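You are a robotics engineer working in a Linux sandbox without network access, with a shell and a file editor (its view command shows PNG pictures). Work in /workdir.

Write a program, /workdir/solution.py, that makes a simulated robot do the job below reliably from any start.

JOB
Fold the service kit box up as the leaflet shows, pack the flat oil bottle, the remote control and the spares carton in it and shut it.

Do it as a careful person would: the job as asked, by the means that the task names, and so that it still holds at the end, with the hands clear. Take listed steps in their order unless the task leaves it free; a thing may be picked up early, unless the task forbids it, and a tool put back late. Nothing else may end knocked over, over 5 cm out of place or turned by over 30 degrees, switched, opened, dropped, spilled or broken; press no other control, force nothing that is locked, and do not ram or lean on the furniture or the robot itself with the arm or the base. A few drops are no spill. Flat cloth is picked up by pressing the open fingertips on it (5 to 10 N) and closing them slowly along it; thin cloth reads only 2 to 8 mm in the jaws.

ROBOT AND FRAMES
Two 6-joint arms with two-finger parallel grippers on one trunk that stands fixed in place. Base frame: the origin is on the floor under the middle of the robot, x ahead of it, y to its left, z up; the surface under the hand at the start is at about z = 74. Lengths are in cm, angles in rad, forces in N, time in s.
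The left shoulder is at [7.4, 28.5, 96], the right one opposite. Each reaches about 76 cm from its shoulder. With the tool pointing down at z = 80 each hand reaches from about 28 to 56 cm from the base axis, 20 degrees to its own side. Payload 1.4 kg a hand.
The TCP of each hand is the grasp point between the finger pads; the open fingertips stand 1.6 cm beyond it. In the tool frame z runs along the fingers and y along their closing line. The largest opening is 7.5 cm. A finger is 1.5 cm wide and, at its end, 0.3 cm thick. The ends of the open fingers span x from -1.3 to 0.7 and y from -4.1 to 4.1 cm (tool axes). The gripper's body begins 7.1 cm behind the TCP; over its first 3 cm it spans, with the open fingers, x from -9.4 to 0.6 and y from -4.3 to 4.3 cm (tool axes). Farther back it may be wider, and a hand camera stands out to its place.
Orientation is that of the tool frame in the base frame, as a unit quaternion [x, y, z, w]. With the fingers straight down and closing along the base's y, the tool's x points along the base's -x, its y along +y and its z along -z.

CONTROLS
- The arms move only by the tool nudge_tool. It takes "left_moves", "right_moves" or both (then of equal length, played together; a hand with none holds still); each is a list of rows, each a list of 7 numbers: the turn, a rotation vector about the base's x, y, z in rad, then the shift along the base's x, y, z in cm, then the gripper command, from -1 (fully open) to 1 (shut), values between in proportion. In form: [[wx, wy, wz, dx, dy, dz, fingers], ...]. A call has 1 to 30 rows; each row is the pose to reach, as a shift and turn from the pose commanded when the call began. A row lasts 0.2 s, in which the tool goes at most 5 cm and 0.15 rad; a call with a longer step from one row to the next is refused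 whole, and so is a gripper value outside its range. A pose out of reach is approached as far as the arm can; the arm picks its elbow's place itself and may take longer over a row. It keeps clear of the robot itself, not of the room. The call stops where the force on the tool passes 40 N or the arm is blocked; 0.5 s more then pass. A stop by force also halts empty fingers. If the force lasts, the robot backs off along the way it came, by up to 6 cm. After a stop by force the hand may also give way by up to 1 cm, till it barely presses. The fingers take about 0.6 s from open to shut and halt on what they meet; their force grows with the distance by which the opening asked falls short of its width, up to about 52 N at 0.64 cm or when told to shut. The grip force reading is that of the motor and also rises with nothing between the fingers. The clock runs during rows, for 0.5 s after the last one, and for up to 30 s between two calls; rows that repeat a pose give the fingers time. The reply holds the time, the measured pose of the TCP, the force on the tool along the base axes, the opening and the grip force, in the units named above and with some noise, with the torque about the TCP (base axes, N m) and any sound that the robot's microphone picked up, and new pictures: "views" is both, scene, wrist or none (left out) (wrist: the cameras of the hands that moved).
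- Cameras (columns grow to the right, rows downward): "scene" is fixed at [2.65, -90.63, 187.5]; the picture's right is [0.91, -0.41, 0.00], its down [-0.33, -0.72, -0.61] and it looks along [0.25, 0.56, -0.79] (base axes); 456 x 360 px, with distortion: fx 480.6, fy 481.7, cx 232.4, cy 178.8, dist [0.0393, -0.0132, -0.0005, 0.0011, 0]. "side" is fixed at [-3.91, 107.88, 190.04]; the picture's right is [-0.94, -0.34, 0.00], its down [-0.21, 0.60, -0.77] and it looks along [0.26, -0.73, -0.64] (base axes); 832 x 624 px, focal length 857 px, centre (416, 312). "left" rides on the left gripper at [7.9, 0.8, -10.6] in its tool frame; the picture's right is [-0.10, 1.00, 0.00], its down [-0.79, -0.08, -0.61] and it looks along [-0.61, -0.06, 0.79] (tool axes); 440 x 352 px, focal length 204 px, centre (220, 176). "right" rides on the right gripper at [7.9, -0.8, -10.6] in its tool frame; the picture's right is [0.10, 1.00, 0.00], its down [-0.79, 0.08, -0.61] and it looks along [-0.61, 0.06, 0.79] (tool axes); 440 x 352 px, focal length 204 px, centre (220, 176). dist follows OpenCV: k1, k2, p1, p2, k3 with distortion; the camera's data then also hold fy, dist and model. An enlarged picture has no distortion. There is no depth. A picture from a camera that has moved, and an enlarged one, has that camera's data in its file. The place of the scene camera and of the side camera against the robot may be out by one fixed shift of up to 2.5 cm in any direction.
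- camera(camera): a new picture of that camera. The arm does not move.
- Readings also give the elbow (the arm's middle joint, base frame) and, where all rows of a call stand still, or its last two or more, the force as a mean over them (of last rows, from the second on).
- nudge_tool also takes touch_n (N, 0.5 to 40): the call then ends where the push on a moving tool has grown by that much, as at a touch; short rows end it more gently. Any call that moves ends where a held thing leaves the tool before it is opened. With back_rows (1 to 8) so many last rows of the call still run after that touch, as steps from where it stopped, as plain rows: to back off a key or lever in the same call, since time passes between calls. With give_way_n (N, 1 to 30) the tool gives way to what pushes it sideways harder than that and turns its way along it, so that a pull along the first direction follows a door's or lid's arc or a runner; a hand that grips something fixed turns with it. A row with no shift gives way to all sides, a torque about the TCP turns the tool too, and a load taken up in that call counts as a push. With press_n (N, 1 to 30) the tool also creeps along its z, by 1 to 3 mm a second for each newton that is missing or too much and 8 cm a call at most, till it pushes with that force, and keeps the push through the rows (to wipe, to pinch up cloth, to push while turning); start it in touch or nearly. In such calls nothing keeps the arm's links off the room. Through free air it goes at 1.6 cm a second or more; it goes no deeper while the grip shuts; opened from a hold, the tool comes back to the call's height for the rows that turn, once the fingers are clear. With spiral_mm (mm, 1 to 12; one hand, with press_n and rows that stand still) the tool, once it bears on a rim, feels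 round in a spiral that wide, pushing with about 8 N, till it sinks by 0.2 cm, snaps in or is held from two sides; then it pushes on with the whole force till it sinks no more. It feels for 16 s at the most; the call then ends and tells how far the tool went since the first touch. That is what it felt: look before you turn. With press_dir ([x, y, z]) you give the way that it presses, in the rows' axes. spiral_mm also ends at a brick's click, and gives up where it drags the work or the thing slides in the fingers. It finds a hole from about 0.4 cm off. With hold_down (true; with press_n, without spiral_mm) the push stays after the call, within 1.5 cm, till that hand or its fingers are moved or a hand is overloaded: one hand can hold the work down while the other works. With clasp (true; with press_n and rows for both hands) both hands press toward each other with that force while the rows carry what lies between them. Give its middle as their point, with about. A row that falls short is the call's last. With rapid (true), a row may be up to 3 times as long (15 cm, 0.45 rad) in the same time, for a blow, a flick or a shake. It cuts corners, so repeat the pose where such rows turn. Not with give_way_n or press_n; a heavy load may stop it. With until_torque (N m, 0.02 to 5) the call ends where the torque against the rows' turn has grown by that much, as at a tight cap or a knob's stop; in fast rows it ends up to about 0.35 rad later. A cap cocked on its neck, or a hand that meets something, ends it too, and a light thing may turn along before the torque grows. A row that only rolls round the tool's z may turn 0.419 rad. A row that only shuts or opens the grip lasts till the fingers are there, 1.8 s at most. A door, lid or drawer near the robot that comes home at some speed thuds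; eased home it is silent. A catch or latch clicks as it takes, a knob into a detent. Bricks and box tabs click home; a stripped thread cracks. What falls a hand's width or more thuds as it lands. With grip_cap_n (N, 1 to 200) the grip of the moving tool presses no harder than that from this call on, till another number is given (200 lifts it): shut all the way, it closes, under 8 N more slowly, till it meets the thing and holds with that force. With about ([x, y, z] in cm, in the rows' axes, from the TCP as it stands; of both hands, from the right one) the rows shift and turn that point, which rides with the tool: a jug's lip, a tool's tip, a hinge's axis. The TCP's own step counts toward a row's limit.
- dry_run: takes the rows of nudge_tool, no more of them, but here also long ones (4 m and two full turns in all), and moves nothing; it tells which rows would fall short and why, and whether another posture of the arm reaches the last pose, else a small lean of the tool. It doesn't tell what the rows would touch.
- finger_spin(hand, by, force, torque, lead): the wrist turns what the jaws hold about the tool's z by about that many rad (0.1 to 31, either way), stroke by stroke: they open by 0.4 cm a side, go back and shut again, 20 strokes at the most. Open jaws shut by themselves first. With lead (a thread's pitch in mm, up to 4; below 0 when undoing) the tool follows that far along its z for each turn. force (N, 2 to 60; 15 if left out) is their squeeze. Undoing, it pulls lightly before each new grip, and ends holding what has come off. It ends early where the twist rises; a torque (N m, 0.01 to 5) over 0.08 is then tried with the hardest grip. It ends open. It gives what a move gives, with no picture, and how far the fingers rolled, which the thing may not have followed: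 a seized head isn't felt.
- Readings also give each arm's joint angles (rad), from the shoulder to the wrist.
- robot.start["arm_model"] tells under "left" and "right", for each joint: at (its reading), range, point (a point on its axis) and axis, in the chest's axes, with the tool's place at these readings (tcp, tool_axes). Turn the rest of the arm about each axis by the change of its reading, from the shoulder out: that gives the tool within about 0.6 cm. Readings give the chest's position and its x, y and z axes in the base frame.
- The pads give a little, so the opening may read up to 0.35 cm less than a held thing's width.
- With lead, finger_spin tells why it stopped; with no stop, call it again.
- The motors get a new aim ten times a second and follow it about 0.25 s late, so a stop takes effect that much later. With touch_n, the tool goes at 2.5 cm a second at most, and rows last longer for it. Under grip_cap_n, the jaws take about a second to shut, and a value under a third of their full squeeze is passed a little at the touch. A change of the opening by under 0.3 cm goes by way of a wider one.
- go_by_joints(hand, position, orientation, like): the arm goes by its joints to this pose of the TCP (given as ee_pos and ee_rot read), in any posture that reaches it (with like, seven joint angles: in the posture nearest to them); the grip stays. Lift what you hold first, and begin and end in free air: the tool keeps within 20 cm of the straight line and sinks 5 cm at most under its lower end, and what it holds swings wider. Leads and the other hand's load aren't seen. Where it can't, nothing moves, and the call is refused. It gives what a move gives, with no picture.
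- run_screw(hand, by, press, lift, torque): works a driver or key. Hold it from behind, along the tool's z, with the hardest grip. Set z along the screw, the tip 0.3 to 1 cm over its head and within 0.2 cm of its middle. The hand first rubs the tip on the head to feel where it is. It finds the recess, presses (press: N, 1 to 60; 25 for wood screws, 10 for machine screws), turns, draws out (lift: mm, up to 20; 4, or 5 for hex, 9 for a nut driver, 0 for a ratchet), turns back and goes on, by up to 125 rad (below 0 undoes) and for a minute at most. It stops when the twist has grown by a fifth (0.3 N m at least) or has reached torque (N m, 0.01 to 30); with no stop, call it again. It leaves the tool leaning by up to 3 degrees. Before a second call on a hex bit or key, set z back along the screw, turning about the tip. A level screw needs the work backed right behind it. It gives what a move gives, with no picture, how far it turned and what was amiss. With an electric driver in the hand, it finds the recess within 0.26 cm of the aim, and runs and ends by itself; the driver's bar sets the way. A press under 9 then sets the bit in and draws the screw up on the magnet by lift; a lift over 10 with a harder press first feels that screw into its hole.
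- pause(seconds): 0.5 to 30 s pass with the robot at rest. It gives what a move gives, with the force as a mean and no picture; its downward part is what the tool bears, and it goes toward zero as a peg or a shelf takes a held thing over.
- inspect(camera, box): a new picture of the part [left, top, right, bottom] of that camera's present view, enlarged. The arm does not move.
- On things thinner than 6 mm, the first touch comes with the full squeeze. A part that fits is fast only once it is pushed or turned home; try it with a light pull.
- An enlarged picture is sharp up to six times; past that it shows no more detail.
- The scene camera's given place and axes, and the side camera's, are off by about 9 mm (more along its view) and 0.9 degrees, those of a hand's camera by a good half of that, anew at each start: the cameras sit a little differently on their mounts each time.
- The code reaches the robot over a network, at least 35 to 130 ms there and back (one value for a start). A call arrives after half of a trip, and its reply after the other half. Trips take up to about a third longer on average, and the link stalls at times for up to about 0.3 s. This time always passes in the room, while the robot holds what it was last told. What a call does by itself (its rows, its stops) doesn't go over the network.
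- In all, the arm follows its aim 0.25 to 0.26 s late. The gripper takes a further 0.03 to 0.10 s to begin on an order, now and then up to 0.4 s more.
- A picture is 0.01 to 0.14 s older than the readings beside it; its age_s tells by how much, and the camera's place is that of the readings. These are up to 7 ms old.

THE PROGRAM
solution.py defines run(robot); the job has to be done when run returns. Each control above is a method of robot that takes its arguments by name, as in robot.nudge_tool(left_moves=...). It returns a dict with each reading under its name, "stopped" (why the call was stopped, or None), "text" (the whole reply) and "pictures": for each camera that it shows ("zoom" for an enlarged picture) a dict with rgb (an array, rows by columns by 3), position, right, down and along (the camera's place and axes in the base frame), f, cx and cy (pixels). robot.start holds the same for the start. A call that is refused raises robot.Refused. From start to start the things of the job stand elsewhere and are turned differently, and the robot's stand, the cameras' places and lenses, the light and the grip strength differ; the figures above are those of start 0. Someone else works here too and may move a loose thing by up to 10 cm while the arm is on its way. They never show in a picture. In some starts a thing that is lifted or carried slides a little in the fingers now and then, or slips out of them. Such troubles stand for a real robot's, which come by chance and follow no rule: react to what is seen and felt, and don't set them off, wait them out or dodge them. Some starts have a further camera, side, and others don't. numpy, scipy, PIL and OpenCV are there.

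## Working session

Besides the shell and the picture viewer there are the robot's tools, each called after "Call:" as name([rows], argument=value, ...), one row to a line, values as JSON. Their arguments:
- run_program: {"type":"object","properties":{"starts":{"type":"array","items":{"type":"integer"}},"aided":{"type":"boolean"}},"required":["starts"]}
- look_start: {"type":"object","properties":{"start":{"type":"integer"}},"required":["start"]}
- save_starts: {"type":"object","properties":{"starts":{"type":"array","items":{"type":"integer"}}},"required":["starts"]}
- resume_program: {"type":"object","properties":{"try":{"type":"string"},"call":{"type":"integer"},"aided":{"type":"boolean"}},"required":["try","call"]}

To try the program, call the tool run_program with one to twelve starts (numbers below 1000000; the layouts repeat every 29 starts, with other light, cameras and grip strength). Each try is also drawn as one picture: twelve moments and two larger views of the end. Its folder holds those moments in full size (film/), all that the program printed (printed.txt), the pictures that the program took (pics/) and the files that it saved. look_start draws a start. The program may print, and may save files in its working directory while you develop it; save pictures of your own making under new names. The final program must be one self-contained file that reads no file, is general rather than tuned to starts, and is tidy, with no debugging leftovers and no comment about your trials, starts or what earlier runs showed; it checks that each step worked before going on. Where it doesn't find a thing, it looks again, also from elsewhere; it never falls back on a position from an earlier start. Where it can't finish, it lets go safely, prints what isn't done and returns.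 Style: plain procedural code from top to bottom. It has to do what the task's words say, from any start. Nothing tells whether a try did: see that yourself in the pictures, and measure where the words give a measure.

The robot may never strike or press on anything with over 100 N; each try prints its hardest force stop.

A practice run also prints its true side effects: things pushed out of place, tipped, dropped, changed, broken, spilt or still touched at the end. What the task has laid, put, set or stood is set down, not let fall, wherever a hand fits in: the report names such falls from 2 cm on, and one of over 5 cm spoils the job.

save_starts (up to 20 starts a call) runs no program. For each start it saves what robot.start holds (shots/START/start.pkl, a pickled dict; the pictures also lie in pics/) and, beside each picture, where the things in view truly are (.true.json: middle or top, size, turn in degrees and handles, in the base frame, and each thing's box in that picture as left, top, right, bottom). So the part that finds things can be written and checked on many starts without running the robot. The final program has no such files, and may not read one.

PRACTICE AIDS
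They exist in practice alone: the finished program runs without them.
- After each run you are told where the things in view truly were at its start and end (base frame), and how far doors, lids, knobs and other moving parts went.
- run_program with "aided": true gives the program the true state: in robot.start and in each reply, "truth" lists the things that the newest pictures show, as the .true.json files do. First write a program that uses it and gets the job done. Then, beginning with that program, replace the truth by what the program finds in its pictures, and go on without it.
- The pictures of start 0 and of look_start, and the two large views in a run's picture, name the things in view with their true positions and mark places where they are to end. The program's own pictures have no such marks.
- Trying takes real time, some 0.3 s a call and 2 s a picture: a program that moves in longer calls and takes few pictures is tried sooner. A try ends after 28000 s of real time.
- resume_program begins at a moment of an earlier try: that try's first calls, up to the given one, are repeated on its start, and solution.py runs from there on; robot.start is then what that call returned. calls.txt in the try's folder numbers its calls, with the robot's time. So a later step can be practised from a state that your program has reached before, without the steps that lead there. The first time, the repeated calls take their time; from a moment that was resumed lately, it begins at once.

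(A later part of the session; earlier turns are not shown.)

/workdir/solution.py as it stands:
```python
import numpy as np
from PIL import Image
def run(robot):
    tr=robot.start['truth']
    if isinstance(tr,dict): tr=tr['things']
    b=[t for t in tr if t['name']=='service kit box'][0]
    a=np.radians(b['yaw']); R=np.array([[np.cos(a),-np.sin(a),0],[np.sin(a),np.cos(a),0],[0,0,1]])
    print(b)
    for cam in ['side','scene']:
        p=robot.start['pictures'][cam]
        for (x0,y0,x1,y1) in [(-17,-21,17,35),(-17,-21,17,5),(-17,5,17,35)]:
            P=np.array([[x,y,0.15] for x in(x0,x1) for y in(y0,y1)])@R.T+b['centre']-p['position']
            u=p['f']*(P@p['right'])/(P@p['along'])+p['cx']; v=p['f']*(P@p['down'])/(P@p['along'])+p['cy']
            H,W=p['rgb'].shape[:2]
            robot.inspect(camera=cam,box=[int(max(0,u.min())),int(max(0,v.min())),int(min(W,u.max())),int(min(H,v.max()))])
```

View /workdir/tmp/a.png

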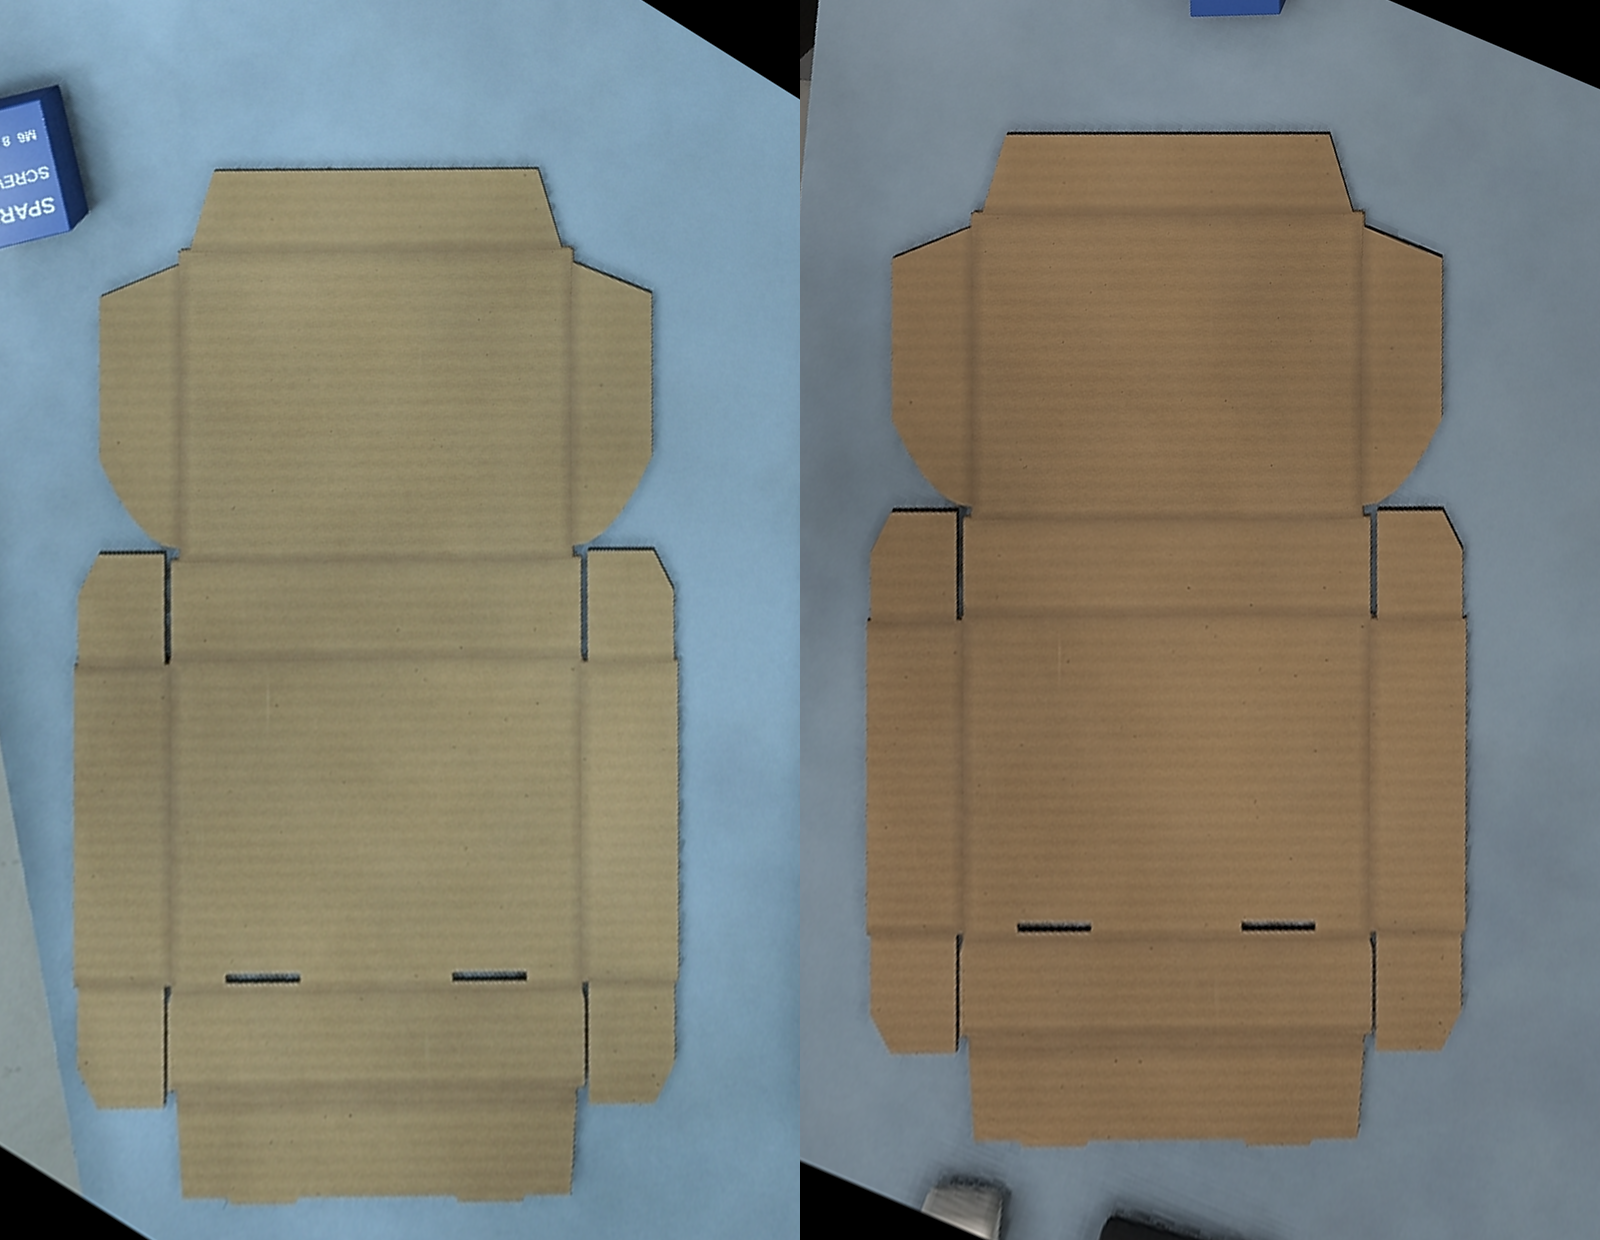

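```bash
cd /workdir; pip list 2>/dev/null | head -30; mkdir -p dev; cat > dev/base.py <<'EOF'
import time, pickle
import numpy as np
import cv2
from scipy.spatial.transform import Rotation as Rot

S = {'cmd': {}, 'grip': {}, 'last': None, 'log': [], 'n': 0}
HANDS = ('left', 'right')

def unit(v):
    v = np.asarray(v, float); return v / np.linalg.norm(v)

def rotv(v):
    return Rot.from_rotvec(v).as_matrix()

def call(robot, name, **kw):
    r = getattr(robot, name)(**kw)
    S['n'] += 1
    if 'left_ee_pos' in r: S['last'] = r
    rec = {k: v for k, v in r.items() if k not in ('pictures',)}
    rec['pics'] = {c: {a: b for a, b in p.items() if a != 'rgb'} for c, p in (r.get('pictures') or {}).items()}
    for c, p in (r.get('pictures') or {}).items():
        cv2.imwrite('c%03d_%s.png' % (S['n'], c), p['rgb'][:, :, ::-1])
    S['log'].append((S['n'], name, kw, rec, {h: (S['cmd'][h][0].copy(), S['cmd'][h][1].copy()) for h in S['cmd']}))
    return r

def dump():
    pickle.dump(S['log'], open('log.pkl', 'wb'))

def pose(h, r=None):
    r = r or S['last']
    return np.array(r[h + '_ee_pos'], float), Rot.from_quat(r[h + '_ee_rot']).as_matrix()

def init(robot):
    S['last'] = robot.start
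    for h in HANDS:
        S['cmd'][h] = pose(h); S['grip'][h] = -1.0

def tool(z, y):
    z = unit(z); y = np.asarray(y, float); y = unit(y - z * (y @ z))
    return np.column_stack([np.cross(y, z), y, z])

def go(robot, step=3.0, turn=0.13, **kw):
    """left=[(p,R,g),...], right=[...]: waypoints, played together."""
    ways = {h: kw.pop(h) for h in HANDS if h in kw}
    ways = {h: (w if isinstance(w, list) else [w]) for h, w in ways.items()}
    n = max(len(w) for w in ways.values())
    cur = {h: (*S['cmd'][h], S['grip'][h]) for h in ways}
    seq = {h: [] for h in ways}
    for i in range(n):
        nxt = {}
        for h, w in ways.items():
            t = w[min(i, len(w) - 1)]
            nxt[h] = tuple(c if v is None else v for c, v in zip(cur[h], t))
        k = 1
        for h in ways:
            k = max(k, int(np.ceil(np.linalg.norm(nxt[h][0] - cur[h][0]) / step)),
                    int(np.ceil(Rot.from_matrix(nxt[h][1] @ cur[h][1].T).magnitude() / turn)))
        for h in ways:
            w = Rot.from_matrix(nxt[h][1] @ cur[h][1].T).as_rotvec()
            for j in range(1, k + 1):
                f = j / k
                seq[h].append((cur[h][0] + f * (np.asarray(nxt[h][0]) - cur[h][0]), rotv(f * w) @ cur[h][1], cur[h][2] + f * (nxt[h][2] - cur[h][2])))
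            cur[h] = (np.asarray(nxt[h][0], float), nxt[h][1], nxt[h][2])
    total = len(next(iter(seq.values())))
    views = kw.pop('views', None)
    for a in range(0, total, 30):
        args = dict(kw)
        if views and a + 30 >= total: args['views'] = views
        for h in ways:
            p0, R0 = S['cmd'][h]
            part = seq[h][a:a + 30]
            args[h + '_moves'] = [[*map(float, Rot.from_matrix(R @ R0.T).as_rotvec()), *map(float, p - p0), float(np.clip(g, -1, 1))] for p, R, g in part]
            S['cmd'][h] = part[-1][:2]; S['grip'][h] = part[-1][2]
        r = call(robot, 'nudge_tool', **args)
        if r['stopped']:
            print('STOP', S['n'], r['stopped'])
            for h in ways: S['cmd'][h] = pose(h)
            break
    return r

def show(h, tag=''):
    p, R = pose(h); c, C = S['cmd'][h]; r = S['last']
    print(S['n'], tag, h, 'cmd', np.round(c, 2), 'err', np.round(p - c, 2), 'rot', np.round(np.degrees(Rot.from_matrix(R @ C.T).as_rotvec()), 1), 'F', r[h + '_ft_force'], 'w', r[h + '_grip_width'])

def things(r):
    t = r.get('truth') or []
    if isinstance(t, dict): t = t['things']
    return {x['name'].replace('service kit ', '').replace('box ', ''): x for x in t}

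def proj(p, P):
    P = np.asarray(P, float) - p['position']; z = P @ p['along']
    return np.stack([p['f'] * (P @ p['right']) / z + p['cx'], p.get('fy', p['f']) * (P @ p['down']) / z + p['cy']], -1)

def zoom(robot, cam, P, rad):
    p = robot.start['pictures'][cam] if 'cams' not in S else S['cams'][cam]
    u, v = proj(p, P); s = p['f'] * rad / np.linalg.norm(np.asarray(P) - p['position'])
    H, W = (624, 832) if cam == 'side' else (360, 456)
    return call(robot, 'inspect', camera=cam, box=[int(max(0, u - s * 1.3)), int(max(0, v - s)), int(min(W, u + s * 1.3)), int(min(H, v + s))])

def run(robot):
    try:
        main(robot)
    finally:
        dump()
EOF
cat > dev/e1.py <<'EOF'
def main(robot):
    init(robot)
    D = tool([0,0,-1],[0,1,0])
    t0=time.time()
    r = go(robot, left=(np.array([33,8,90.]), D, -1), right=(np.array([33,-25,90.]), D, -1), views='wrist')
    print(r['text']); print(time.time()-t0)
    show('left'); show('right')
    zoom(robot,'side',pose('left')[0]+[0,0,6],14)
    zoom(robot,'scene',pose('left')[0]+[0,0,6],14)
    for p,z,y in [([40,5,85],[0,0,-1],[0,1,0]),([40,5,85],[0,0,-1],[1,1,0]),([40,5,85],[0,0,-1],[1,0,0]),([45,0,85],[.5,-.5,-1],[1,1,0]),([33,8,90],[0,0,-1],[0,1,0]),([33,8,105],[0,0,-1],[0,1,0]),([33,8,90],[0,0,-1],[0,1,0])]:
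        t0=time.time()
        r = go(robot, left=(np.array(p,float), tool(z,y), 1 if p[0]==45 else -1), views='wrist'); show('left'); print(time.time()-t0, r['time_s'])
        if y[1]==0 or p[0]==45: zoom(robot,'side',pose('left')[0]+[0,0,6],14)
    r=call(robot,'camera',camera='left'); print(r['text'], r.keys())
    r=call(robot,'dry_run',left_moves=[[0,0,0,40,0,0,-1]]); print(r)
    r=call(robot,'pause',seconds=0.5); print(r['text'])
    r=call(robot,'inspect',camera='left',box=[110,100,330,276]); print(r['pictures']['zoom']['rgb'].shape)
EOF
cat dev/base.py dev/e1.py > solution.py
```

```text
(no output)
```

Call:
run_program(starts=[7], aided=true)

```text
start 7: the program ran to its end; ended at 16 s after 16 calls; force stops 0; side effects: none; picture: runs/005_start7/film.png
truly, at the start (base frame, cm): service kit box middle [41.3, -7.9, 74.1], turned -10.0 degrees; flat oil bottle middle [42.3, -39.9, 75.0], turned 101.0 degrees; service kit box inside top [41.3, -7.7, 74.3], turned -10.0 degrees; remote control middle [30.0, -34.9, 74.8], turned -107.0 degrees; spares carton middle [30.3, 27.5, 75.0], turned -177.0 degrees; service kit box left back ear middle [30.9, 4.7, 74.1], turned to 0.0 degrees (shut 90.0, open 0.0); service kit box inner wall middle [38.4, -23.6, 74.1], turned to -0.0 degrees (shut 90.0, open 0.0); service kit box wall top middle [38.9, -21.0, 74.1], turned to -0.0 degrees (shut 90.0, open 0.0); service kit box front wall middle [39.4, -18.3, 74.1], turned to -0.0 degrees (shut 90.0, open 0.0); service kit box left side middle [28.9, -5.6, 74.1], turned to 0.0 degrees (shut 90.0, open 0.0); service kit box left front ear middle [27.0, -16.2, 74.1], turned to -0.0 degrees (shut 90.0, open 0.0); service kit box left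 lid wing middle [33.7, 14.8, 74.1], turned to 0.0 degrees (shut 90.0, open 0.0); service kit box back wall middle [43.2, 2.5, 74.1], turned to -0.0 degrees (shut 90.0, open 0.0); service kit box right front ear middle [51.7, -20.7, 74.1], turned to -0.0 degrees (shut 90.0, open 0.0); service kit box lid middle [45.0, 12.4, 74.1], turned to 0.0 degrees (shut 90.0, open 0.0); service kit box right side middle [53.7, -10.1, 74.1], turned to 0.0 degrees (shut 90.0, open 0.0)
truly, at the end (base frame, cm): service kit box middle [41.3, -7.9, 74.1], turned -10.0 degrees; flat oil bottle middle [42.3, -39.9, 75.0], turned 101.0 degrees; service kit box inside top [41.3, -7.7, 74.3], turned -10.0 degrees; remote control middle [30.0, -34.9, 74.8], turned -107.0 degrees; spares carton middle [30.3, 27.5, 75.0], turned -177.0 degrees; service kit box left back ear middle [30.9, 4.7, 74.1], turned to 0.0 degrees (shut 90.0, open 0.0); service kit box left lid wing middle [33.7, 14.8, 74.1], turned to 0.0 degrees (shut 90.0, open 0.0); service kit box inner wall middle [38.4, -23.6, 74.1], turned to -0.0 degrees (shut 90.0, open 0.0); service kit box back wall middle [43.2, 2.5, 74.1], turned to -0.0 degrees (shut 90.0, open 0.0); service kit box wall top middle [38.9, -21.0, 74.1], turned to -0.0 degrees (shut 90.0, open 0.0); service kit box lid middle [45.0, 12.4, 74.1], turned to 0.0 degrees (shut 90.0, open 0.0); service kit box front wall middle [39.4, -18.3, 74.1], turned to -0.0 degrees (shut 90.0, open 0.0); service kit box left front ear middle [27.0, -16.2, 74.1], turned to -0.0 degrees (shut 90.0, open 0.0); service kit box left side middle [28.9, -5.6, 74.1], turned to 0.0 degrees (shut 90.0, open 0.0); service kit box lid flap middle [46.8, 21.9, 74.1], turned to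 0.0 degrees (shut 90.0, open 0.0); service kit box right front ear middle [51.7, -20.7, 74.1], turned to -0.0 degrees (shut 90.0, open 0.0)
truly, parts that move: service kit box left back ear turns from 90 (shut) to 0 (open) degrees: 0 at the start, 0 to 0 on the way, 0 at the end; service kit box inner wall turns from 90 (shut) to 0 (open) degrees: -0 at the start, -0 to -0 on the way, -0 at the end; service kit box wall top turns from 90 (shut) to 0 (open) degrees: -0 at the start, -0 to -0 on the way, -0 at the end; service kit box front wall turns from 90 (shut) to 0 (open) degrees: -0 at the start, -0 to -0 on the way, -0 at the end; service kit box left side turns from 90 (shut) to 0 (open) degrees: 0 at the start, 0 to 0 on the way, 0 at the end; service kit box left front ear turns from 90 (shut) to 0 (open) degrees: -0 at the start, -0 to -0 on the way, -0 at the end; service kit box left lid wing turns from 90 (shut) to 0 (open) degrees: 0 at the start, 0 to 0 on the way, 0 at the end; service kit box back wall turns from 90 (shut) to 0 (open) degrees: -0 at the start, -0 to -0 on the way, -0 at the end
4.1]], 'moves': 'turns', 'axis': [-0.98, 0.18, 0.0], 'pivot': [38.8, -21.3, 74.1], 'now': -0.0, 'shut_open': [90.0, 0.0]}, {'name': 'service kit box back wall', 'centre': [43.2, 2.5, 74.1], 'moves': 'turns', 'axis': [0.98, -0.18, 0.0], 'pivot': [42.8, 0.2, 74.1], 'now': -0.0, 'shut_open': [90.0, 0.0]}, {'name': 'service kit box wall top', 'centre': [38.9, -21.0, 74.1], 'moves': 'turns', 'axis': [-0.98, 0.18, 0.0], 'pivot': [39.0, -20.6, 74.1], 'now': -0.0, 'shut_open': [90.0, 0.0]}, {'name': 'service kit box lid', 'centre': [45.0, 12.4, 74.1], 'moves': 'turns', 'axis': [0.98, -0.18, 0.0], 'pivot': [43.6, 4.9, 74.1], 'now': 0.0, 'shut_open': [90.0, 0.0]}, {'name':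 'service kit box front wall', 'centre': [39.4, -18.3, 74.1], 'moves': 'turns', 'axis': [-0.98, 0.18, 0.0], 'pivot': [39.8, -15.9, 74.1], 'now': -0.0, 'shut_open': [90.0, 0.0]}, {'name': 'service kit box left front ear', 'centre': [27.0, -16.2, 74.1], 'handles': [[27.6, -18.6, 74.1]], 'moves': 'turns', 'axis': [-0.98, 0.18, 0.0], 'pivot': [27.5, -13.3, 74.1], 'now': -0.0, 'shut_open': [90.0, 0.0]}, {'name': 'service kit box left side', 'centre': [28.9, -5.6, 74.1], 'moves': 'turns', 'axis': [0.18, 0.98, 0.0], 'pivot': [31.3, -6.0, 74.1], 'now': 0.0, 'shut_open': [90.0, 0.0]}, {'name': 'service kit box lid flap', 'centre': [46.8, 21.9, 74.1], 'handles': [[47.0, 23.1, 74.1]], 'moves': 'turns', 'axis': [0.98, -0.18, 0.0], 'pivot': [46.4, 19.9, 74.1], 'now': 0.0, 'shut_open': [90.0, 0.0]}, {'name': 'service kit box right front ear', 'centre': [51.7, -20.7, 74.1], 'handles': [[50.9, -22.9, 74.1]], 'moves': 'turns', 'axis': [-0.98, 0.18, 0.0], 'pivot': [52.3, -17.8, 74.1], 'now': -0.0, 'shut_open': [90.0, 0.0]}], 'pictures': {}}
time_s: 16.1
left_ee_pos: [33.01, 7.99, 86.45]
left_ee_rot: [0.004, 1.0, -0.002, 0.008]
left_ft_force: [-0.8, -0.2, -0.2]
left_mean force: [-0.14, -0.15, 0.55]
left_ft_torque: [0.0, 0.02, -0.01]
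left_grip_width: 7.5
left_finger_force: 0.1
left_joint angles: [0.614, 0.487, 0.0, 1.679, 0.96, 1.578, 0.606]
left_elbow: [17.71, 21.7, 119.31]
right_ee_pos: [33.06, -25.05, 89.83]
right_ee_rot: [-0.001, 1.0, -0.001, -0.007]
right_ft_force: [1.4, 0.8, 0.2]
right_mean force: [1.31, 0.28, 0.2]
right_ft_torque: [-0.03, -0.03, 0.01]
right_grip_width: 7.5
right_finger_force: 0.1
right_joint angles: [0.157, 0.237, 0.0, 1.89, 1.028, 1.571, 0.155]
right_elbow: [14.11, -28.69, 121.68]
chest position: [0.01, -0.01, 96.0]
chest axes: [[1.0, 0.0, 0.0], [0.0, 1.0, 0.0], [0.0, 0.0, 1.0]]
(352, 440, 3)
```

```bash
cd /workdir; cut -c1-420 runs/005_start7/printed.txt | grep -v "^\(left\|right\|chest\)" | head -40; cat runs/005_start7/calls.txt | tr '\n' ';'; ls runs/005_start7; python3 - <<'EOF'
import cv2,numpy as np,glob
fs=sorted(glob.glob('runs/005_start7/c*_zoom.png'))
ims=[cv2.resize(cv2.imread(f),(800,600)) for f in fs[:4]]
ims=[np.clip((i/255.)**0.6*255,0,255).astype('u1') for i in ims]
cv2.imwrite('tmp/a.png',np.vstack([np.hstack(ims[:2]),np.hstack(ims[2:])]))
EOF
```

```text
time_s: 1.4
3.304669141769409
1  left cmd [33.  8. 90.] err [-0.03 -0.18  0.54] rot [-0.5 -0.6  0.1] F [0.9, -1.1, -0.1] w 7.5
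1  right cmd [ 33. -25.  90.] err [ 0.12 -0.02 -0.09] rot [-0.1  0.7  0.1] F [0.0, -0.8, 0.1] w 7.5
4  left cmd [40.  5. 85.] err [-0.3  -0.1   0.33] rot [-0.3 -0.3  0.1] F [-2.7, 1.4, -0.9] w 7.5
1.7225069999694824 3.1
5  left cmd [40.  5. 85.] err [0.08 0.05 0.32] rot [-0.2 -0.2  0.8] F [0.2, 0.7, 0.4] w 7.5
2.6880784034729004 5.1
6  left cmd [40.  5. 85.] err [-0.01  0.18 -0.47] rot [0.6 0.7 0.5] F [2.3, -1.7, 0.3] w 7.5
2.8693602085113525 7.1
8  left cmd [45.  0. 85.] err [-0.2  -0.04 -0.47] rot [ 0.5  0.8 -0.6] F [2.5, -1.8, 0.9] w 0.0
3.1466307640075684 9.4
10  left cmd [33.  8. 90.] err [-0.28  0.1  -0.56] rot [ 0.9  0.8 -0.8] F [-0.4, 0.9, -0.8] w 7.5
2.7897872924804688 11.8
11  left cmd [ 33.   8. 105.] err [-0.18  0.33 -4.45] rot [ 0.6  0.2 -0.7] F [-0.9, 1.3, -0.6] w 7.5
2.315741539001465 13.2
12  left cmd [33.  8. 90.] err [ 0.01 -0.02 -3.51] rot [-0.2 -0.9 -0.5] F [-0.9, 0.1, 0.4] w 7.5
2.0954031944274902 14.8
taken dict_keys(['stopped', 'text', 'taken', 'truth', 'pictures'])
{'stopped': None, 'text': 'left hand would fall short: row 1 (row 1: joint 4 at its end (1 is at the shoulder); short by 24.4 cm and 0.0 rad; no clear posture reaches the last pose from here)', 'left hand would fall short': 'row 1 (row 1: joint 4 at its end (1 is at the shoulder); short by 24.4 cm and 0.0 rad; no clear posture reaches the last pose from here)', 'truth': [{'name': 'service kit box', 'centre': [41.3, -
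time_s: 16.1
(352, 440, 3)
1 1.4 s nudge_tool;2 1.5 s inspect;3 1.7 s inspect;4 3.1 s nudge_tool;5 5.1 s nudge_tool;6 7.1 s nudge_tool;7 7.2 s inspect;8 9.4 s nudge_tool;9 9.6 s inspect;10 11.8 s nudge_tool;11 13.2 s nudge_tool;12 14.8 s nudge_tool;13 14.9 s camera;14 15.0 s dry_run;15 16.1 s pause;16 16.1 s inspect;c001_left.png
c001_right.png
c002_zoom.png
c003_zoom.png
c004_left.png
c005_left.png
c006_left.png
c007_zoom.png
c008_left.png
c009_zoom.png
c010_left.png
c011_left.png
c012_left.png
c013_left.png
c016_zoom.png
calls.txt
film
film.png
log.pkl
pics
printed.txt
solution.py
```

View /workdir/tmp/a.png

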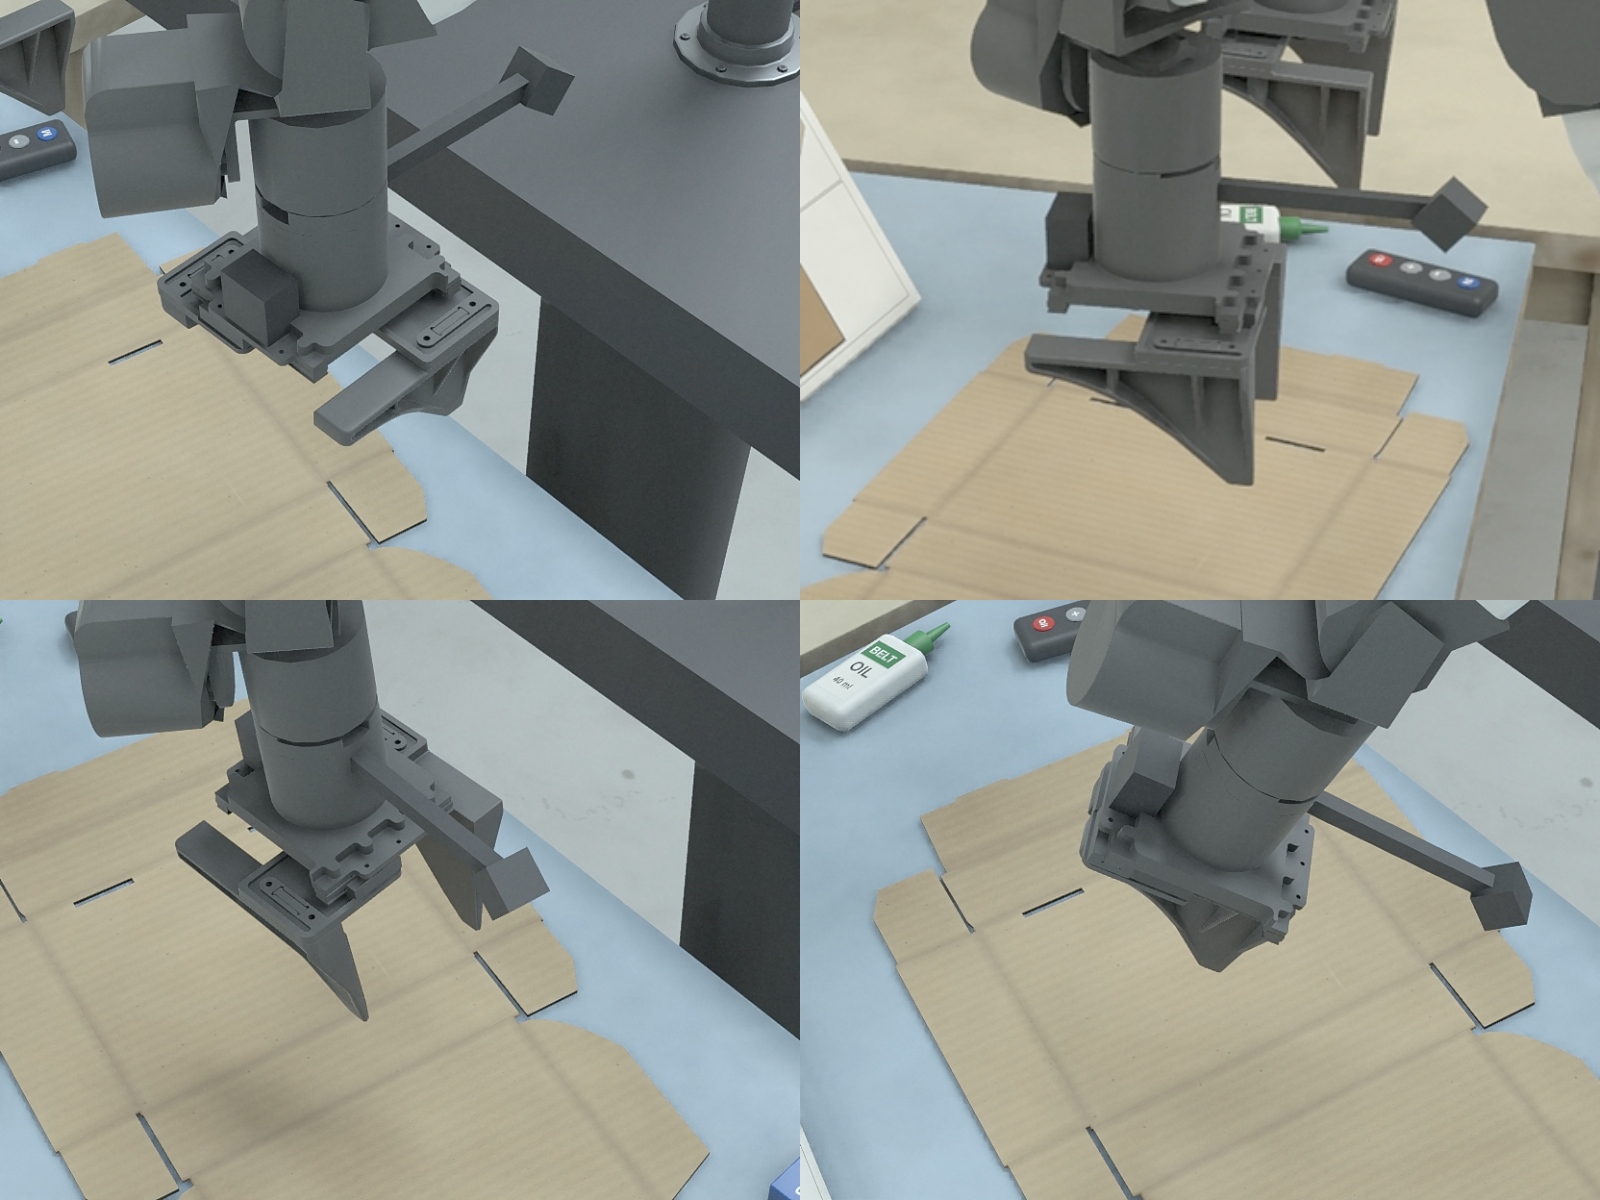

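```bash
cd /workdir; cat > dev/mont.py <<'EOF'
import sys,cv2,numpy as np,glob,os
def mont(fs,out='tmp/a.png',cols=3,w=520,gamma=0.75):
    ims=[]
    for f in fs:
        i=cv2.imread(f) if isinstance(f,str) else f
        i=cv2.resize(i,(w,int(w*0.78)),interpolation=cv2.INTER_AREA if i.shape[1]>w else cv2.INTER_CUBIC)
        i=np.clip((i/255.)**gamma*255,0,255).astype('u1')
        if isinstance(f,str): cv2.putText(i,os.path.basename(f)[:-4],(4,16),0,0.5,(0,255,255),1)
        ims.append(i)
    while len(ims)%cols: ims.append(ims[0]*0)
    cv2.imwrite(out,np.vstack([np.hstack(ims[i:i+cols]) for i in range(0,len(ims),cols)]))
if __name__=='__main__':
    mont(sys.argv[3:],cols=int(sys.argv[1]),w=int(sys.argv[2]))
EOF
python3 dev/mont.py 3 480 runs/005_start7/c001_left.png runs/005_start7/c001_right.png runs/005_start7/c006_left.png runs/005_start7/c008_left.png runs/005_start7/c011_left.png runs/005_start7/c016_zoom.png
```

```text
(no output)
```

View /workdir/tmp/a.png

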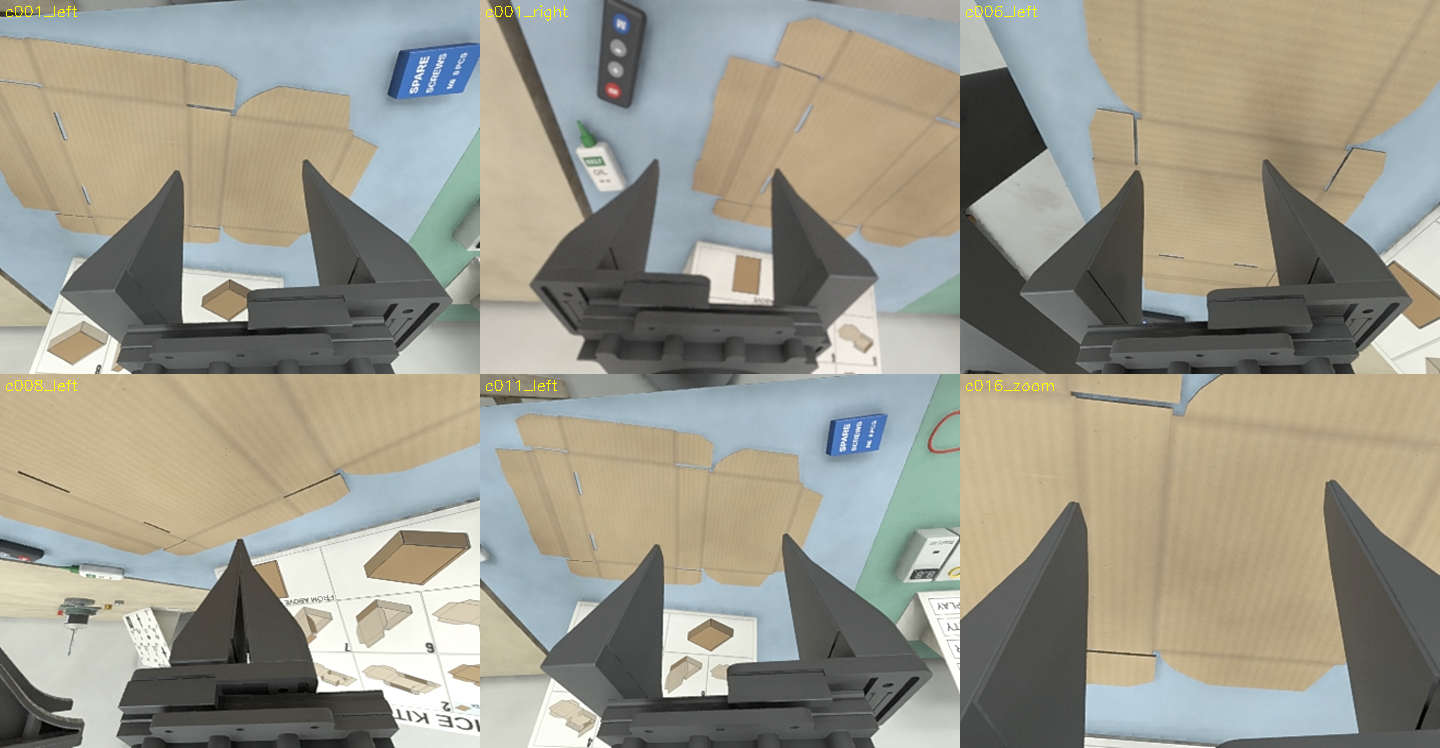

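```bash
cd /workdir; cat > dev/kin.py <<'EOF'
import numpy as np
from scipy.spatial.transform import Rotation as Rot
FOOT = {'left': np.array([6.0, 30.0, 96.0]), 'right': np.array([6.0, -30.0, 96.0])}
UP, FORE, BEND, WR, HAND, OFF = 26.4, 25.224, 0.2402, 7.40, 16.63, 4.45
LO = np.array([-2.58, -1.53, 0.04, -1.53, 0.04, -2.05]); HI = np.array([2.58, 2.05, 3.05, 1.53, 3.10, 2.05])
def Rx(a): c, s = np.cos(a), np.sin(a); return np.array([[1, 0, 0], [0, c, -s], [0, s, c]])
def Ry(a): c, s = np.cos(a), np.sin(a); return np.array([[c, 0, s], [0, 1, 0], [-s, 0, c]])
def Rz(a): c, s = np.cos(a), np.sin(a); return np.array([[c, -s, 0], [s, c, 0], [0, 0, 1]])
def joints(h, r):
    """readings -> common convention (as for the right arm)"""
    q = np.array(r[h + '_joint angles'], float)[[0, 1, 3, 4, 5, 6]]
    if h == 'left': q = np.array([-q[0], q[1], q[2], q[3], np.pi - q[4], -q[5]])
    return q
def fk(h, q, full=False):
    R1 = Rz(q[0]); p2 = FOOT[h] + R1 @ [2.0, 0, 0]
    p3 = p2 + R1 @ Ry(q[1]) @ [0, 0, UP]
    p4 = p3 + R1 @ Ry(q[1] + q[2] - BEND) @ [0, 0, FORE]
    R4 = R1 @ Ry(q[1] + q[2] + q[3]); p5 = p4 + R4 @ [0, 0, WR]
    R5 = R4 @ Rx(q[4] - np.pi / 2); R = R5 @ Rz(q[5])
    p = p5 + R @ [OFF, 0, HAND]
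    if full: return p, R, [FOOT[h], p2, p3, p4, p5, p5], [R1[:, 2], R1[:, 1], R1[:, 1], R1[:, 1], R4[:, 0], R[:, 2]]
    return p, R
def ik(h, p, R):
    """joint angles and how far (rad) they stay inside the limits; <0 out of reach"""
    w = p - R @ [OFF, 0, HAND] - FOOT[h]
    q1 = np.arctan2(w[1], w[0]); L = Rz(q1).T @ R
    pitch = np.arctan2(L[0, 2], L[2, 2]) % (2 * np.pi)
    M = Ry(pitch).T @ L
    q5 = np.arctan2(-M[1, 2], M[2, 2]) + np.pi / 2; q6 = np.arctan2(-M[0, 1], M[0, 0])
    r = np.hypot(w[0], w[1]) - 2.0 - WR * np.sin(pitch); z = w[2] - WR * np.cos(pitch)
    c = (r * r + z * z - UP ** 2 - FORE ** 2) / (2 * UP * FORE)
    e = np.arccos(np.clip(c, -1, 1))
    q2 = np.arctan2(r, z) - np.arctan2(FORE * np.sin(e), UP + FORE * np.cos(e))
    q = np.array([q1, q2, e + BEND, pitch - q2 - e - BEND, q5, q6])
    return q, min((q - LO).min(), (HI - q).min(), (0.98 - c) * 2)
EOF
python3 - <<'EOF'
import sys,pickle,numpy as np
sys.path.insert(0,'dev')
from kin import *
L=pickle.load(open('runs/005_start7/log.pkl','rb'))
for n,name,kw,r,cmd in L:
    if name!='nudge_tool': continue
    for h in ('left','right'):
        if h+'_moves' not in kw: continue
        q=joints(h,r); p,R=fk(h,q); Rm=Rot.from_quat(r[h+'_ee_rot']).as_matrix()
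        q2,m=ik(h,np.array(r[h+'_ee_pos']),Rm)
        print(n,h,np.round(p-r[h+'_ee_pos'],2),np.round(np.degrees(Rot.from_matrix(R@Rm.T).as_rotvec()),2),np.round(q2-q,3),round(m,2), np.round(ik(h,*cmd[h])[0]-q,3))
EOF
```

```text
1 left [-0.04  0.01 -0.04] [-0.08 -0.   -0.  ] [-0.     0.002 -0.005  0.003 -0.001 -0.   ] 0.42 [ 0.004  0.016 -0.001 -0.001 -0.002  0.006]
1 right [-0.07 -0.01 -0.04] [-0.03  0.13  0.  ] [-0.     0.    -0.002 -0.    -0.    -0.   ] 0.5 [ 0.001 -0.016  0.012 -0.01  -0.     0.003]
4 left [-0.06 -0.02 -0.  ] [ 0.08 -0.07  0.  ] [ 0.002  0.002 -0.004  0.002  0.002  0.002] 0.41 [ 0.006  0.023 -0.027  0.012  0.     0.008]
5 left [0.01 0.06 0.02] [ 0.01 -0.09 -0.02] [-0.001  0.003 -0.004  0.003  0.001 -0.001] 0.37 [-0.004  0.009 -0.001 -0.002  0.     0.01 ]
6 left [-0.03  0.05 -0.06] [0.1  0.02 0.02] [-0.     0.    -0.004  0.002  0.001  0.   ] 0.43 [-0.004 -0.017  0.007 -0.007  0.     0.005]
8 left [-0.02  0.05 -0.02] [-0.04 -0.05  0.08] [-0.     0.002 -0.004  0.004  0.001  0.001] 1.25 [ 0.001 -0.012  0.006 -0.01  -0.006 -0.006]
10 left [ 0.02 -0.01  0.03] [-0.07 -0.11 -0.  ] [-0.     0.002 -0.001  0.001  0.    -0.   ] 0.42 [ 0.006 -0.013 -0.004 -0.001  0.005 -0.008]
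11 left [-0.04 -0.    0.02] [ 0.04 -0.07 -0.  ] [ 0.001  0.002 -0.002  0.     0.001  0.001] -0.0 [ 0.001  0.079 -0.305  0.218  0.007 -0.011]
12 left [-0.02  0.04 -0.03] [ 0.06 -0.05  0.  ] [ 0.     0.001 -0.003  0.002  0.001  0.   ] 0.57 [ 0.004 -0.024 -0.107  0.147  0.007 -0.004]
```

```bash
cd /workdir; cat > dev/outl.py <<'EOF'
import cv2,numpy as np,json
from scipy.optimize import least_squares
from scipy.spatial.transform import Rotation as Rot
from scipy.ndimage import map_coordinates
HALF=[(0,-18.3),(3.95,-18.3),(4.1,-18.6),(7.25,-18.6),(7.4,-18.3),(9.7,-18.3),(9.9,-13.2),(10.35,-13.0),(10.35,-8.15),(10.55,-8.15),(10.55,-13.8),(13.85,-13.8),(14.85,-12.1),(14.85,-7.9),(14.97,-7.9),(14.97,7.9),(14.85,7.9),(14.85,11.6),(13.85,13.35),(10.55,13.35),(10.55,8.15),(10.2,8.15),(10.2,12.95),(9.8,12.95),(9.8,13.5),(10.8,13.7),(12.0,14.8),(13.0,16.4),(13.75,18.0),(13.75,26.0),(9.8,27.6),(9.8,28.27),(9.2,28.27),(8.05,32.19),(0,32.19)]
def load(fn): 
    p={k:np.array(v) for k,v in json.load(open(fn+'.json')).items()}; p['rgb']=cv2.imread(fn+'.png')[:,:,::-1]; return p
def fit(fn,c,yaw):
    p=load(fn); im=p['rgb'].astype('f4'); C=cv2.GaussianBlur(im[...,0]-im[...,2],(0,0),0.7)
    a=np.radians(yaw); R=Rot.from_rotvec([0,0,a]).as_matrix()
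    poly=np.array(HALF+[(-x,y) for x,y in HALF[-2:0:-1]])
    P=[];N=[]
    for a,b in zip(poly,np.roll(poly,-1,0)):
        L=np.linalg.norm(b-a)
        if L<1.5: continue
        for t in np.linspace(0.15,0.85,int(L*2)): P.append(a+t*(b-a)); N.append(np.array([b[1]-a[1],a[0]-b[0]])/L)
    P=np.array(P);N=np.array(N)
    def pr(x,Q):
        W=np.c_[Q,Q[:,0]*0+0.15]@(Rot.from_rotvec(x[:3]).as_matrix()@R).T+c+x[3:6]-p['position']; z=W@p['along']
        return np.c_[p['f']*(W@p['right'])/z+p['cx'],p['f']*(W@p['down'])/z+p['cy']]
    x=np.zeros(6)
    for r in (4,3,2,1,.5,.3,.3):
        s=np.linspace(-r,r,61); Q=P[:,None]+N[:,None]*s[None,:,None]; uv=pr(x,Q.reshape(-1,2))
        v=map_coordinates(C,[uv[:,1]-.5,uv[:,0]-.5],order=1).reshape(len(P),-1)
        g=-np.gradient(v,axis=1); k=g.argmax(1); T=uv.reshape(len(P),-1,2)[np.arange(len(P)),k]
        d=pr(x,P+np.c_[-N[:,1],N[:,0]]*.1)-pr(x,P); n=np.c_[d[:,1],-d[:,0]]/np.linalg.norm(d,axis=1)[:,None]
        x=least_squares(lambda x:np.r_[((pr(x,P)-T)*n).sum(1),x[:3]*30,x[3:]*.3],x,loss='cauchy',f_scale=r*2).x
    S=50; xs=np.arange(-16,16,1/S); ys=np.arange(33,-20,-1/S); X,Y=np.meshgrid(xs,ys)
    uv=pr(x,np.c_[X.ravel(),Y.ravel()]).reshape(*X.shape,2).astype('f4')-.5
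    out=cv2.remap(p['rgb'][:,:,::-1].copy(),uv[...,0],uv[...,1],cv2.INTER_CUBIC)
    print(np.round(x,3))
    return out,poly
outs=[]
for fn,c,yaw in [('runs/004_start7/pics/001_zoom',[41.3,-7.9,74.1],-10.3),('runs/004_start16/pics/001_zoom',[49.7,-14.3,74.1],5.4)]:
    o,poly=fit(fn,np.array(c),yaw); outs+= [o.astype('f4'),o[:,::-1].astype('f4')]
o=np.mean(outs,0).astype('u1')
cv2.polylines(o,[np.int32(np.c_[(poly[:,0]+16)*50,(33-poly[:,1])*50]*16)],True,(0,0,255),1,cv2.LINE_AA,4)
o=o[:,800:]
cv2.imwrite('tmp/a.png',np.hstack([o[:1325,100:],o[1325:2650,100:]]))
EOF
python3 dev/outl.py
```

```text
[-0.014  0.006  0.005 -1.494 -2.286  0.573]
[ 0.002  0.006 -0.002 -1.671 -1.046 -0.184]
```

View /workdir/tmp/a.png

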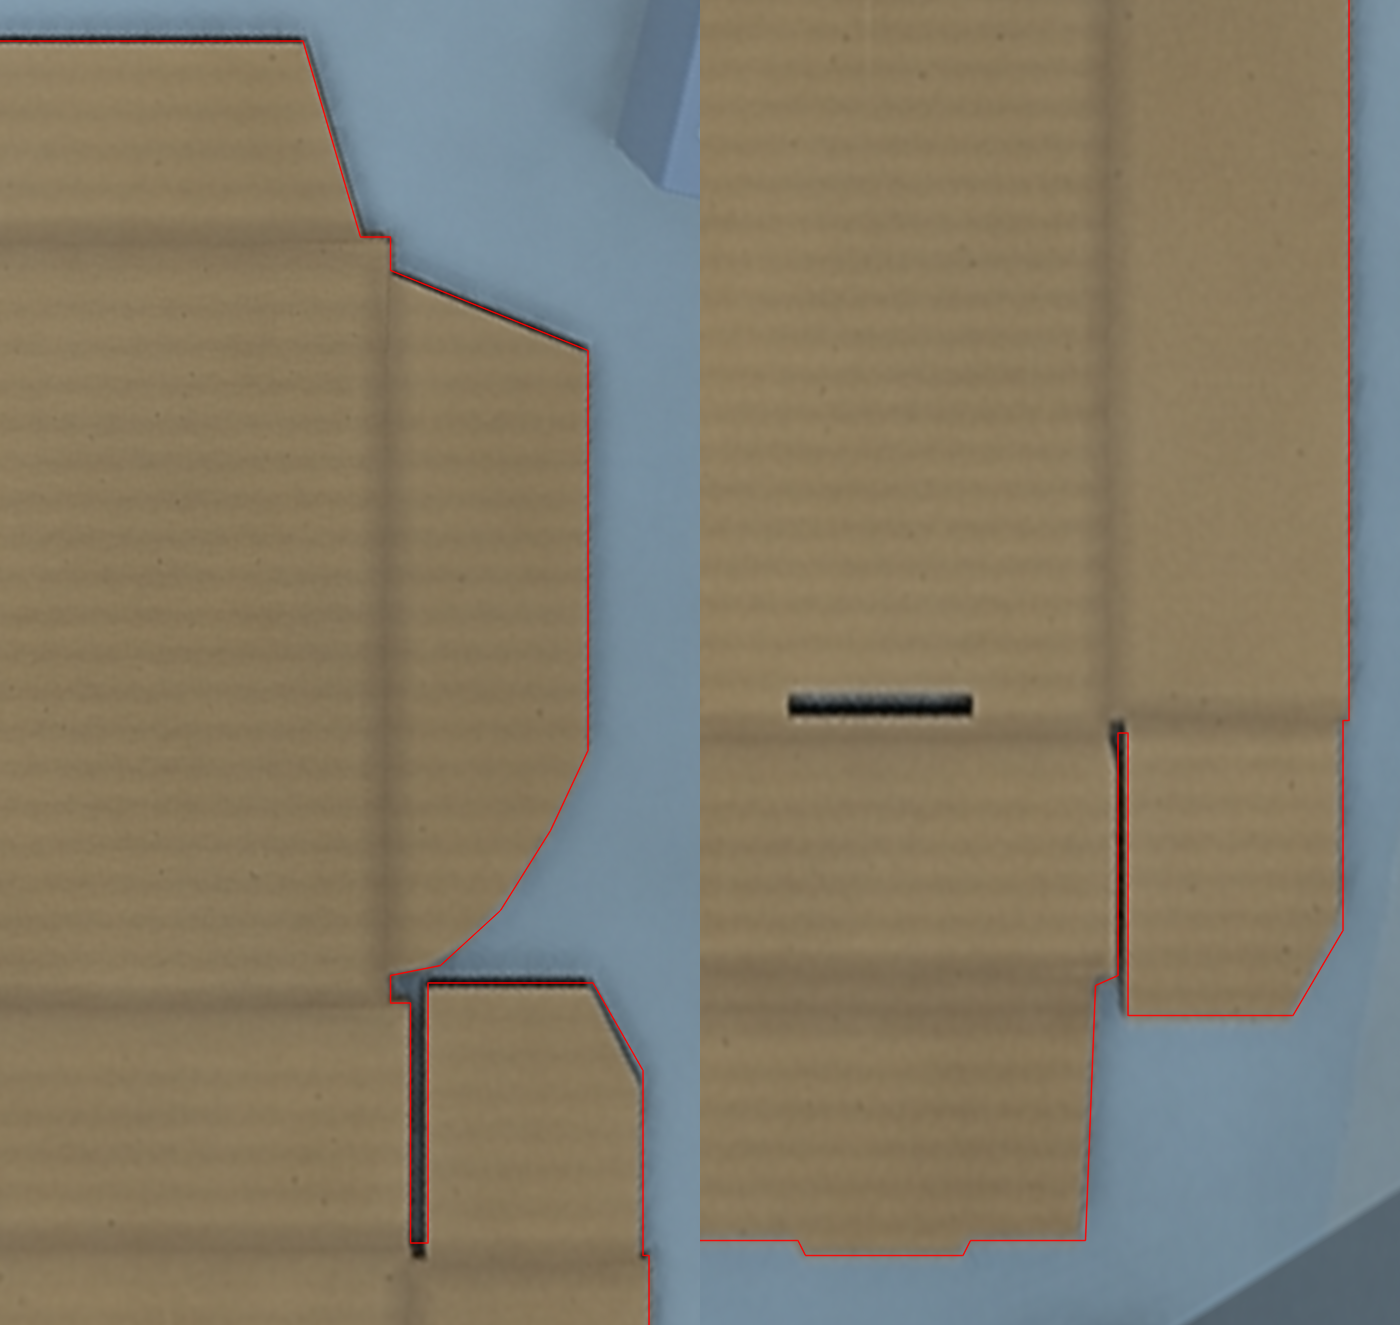

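```bash
cd /workdir; python3 - <<'EOF'
s=open('dev/base.py').read()
s=s.replace("def run(robot):\n    try:","def print(*a):\n    with open('out.txt','a') as f: f.write(' '.join(map(str,a))+'\\n')\n\ndef run(robot):\n    pickle.dump({k:v for k,v in robot.start.items() if k!='pictures'},open('start.pkl','wb'))\n    try:")
open('dev/base.py','w').write(s)
EOF
cat > dev/e2.py <<'EOF'
def main(robot):
    init(robot)
    T=things(robot.start); b=np.array(T['box']['centre']); a=np.radians(T['box']['yaw'])
    mid=b+Rz(a)@[0,6,0]
    rng=np.random.default_rng(1)
    park={'left':(np.array([22,38,96.]),tool([0,0,-1],[0,1,0]),-1),'right':(np.array([22,-38,96.]),tool([0,0,-1],[0,1,0]),-1)}
    for h in HANDS:
        o='left' if h=='right' else 'right'
        go(robot,**{o:park[o]})
        n=0
        while n<22:
            p=mid+[rng.uniform(-16,4),rng.uniform(-12,12),rng.uniform(7,20)]
            R=rotv([*rng.uniform(-.6,.6,2),0])@Rz(rng.uniform(-2.5,2.5))@tool([0,0,-1],[0,1,0])
            c=p+R@[7.9,0,-10.6]; al=R@[-.61,0,.79]
            if al[2]>-.5: continue
            hit=c+al*(74-c[2])/al[2]
            if np.linalg.norm((hit-mid)[:2])>12 or c[2]<88 or p[0]<27: continue
            q0=ik(h,*S['cmd'][h])[0]; q,m=ik(h,p,R)
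            if m<.1: continue
            way=[(*fk(h,q0+(q-q0)*f),-1 if n%4 else 1) for f in np.linspace(0,1,7)[1:]]
            if min(w[0][2] for w in way)<80: continue
            go(robot,**{h:way},views='wrist',step=4); show(h); n+=1
EOF
cat dev/kin.py dev/base.py dev/e2.py > solution.py
```

```text
(no output)
```

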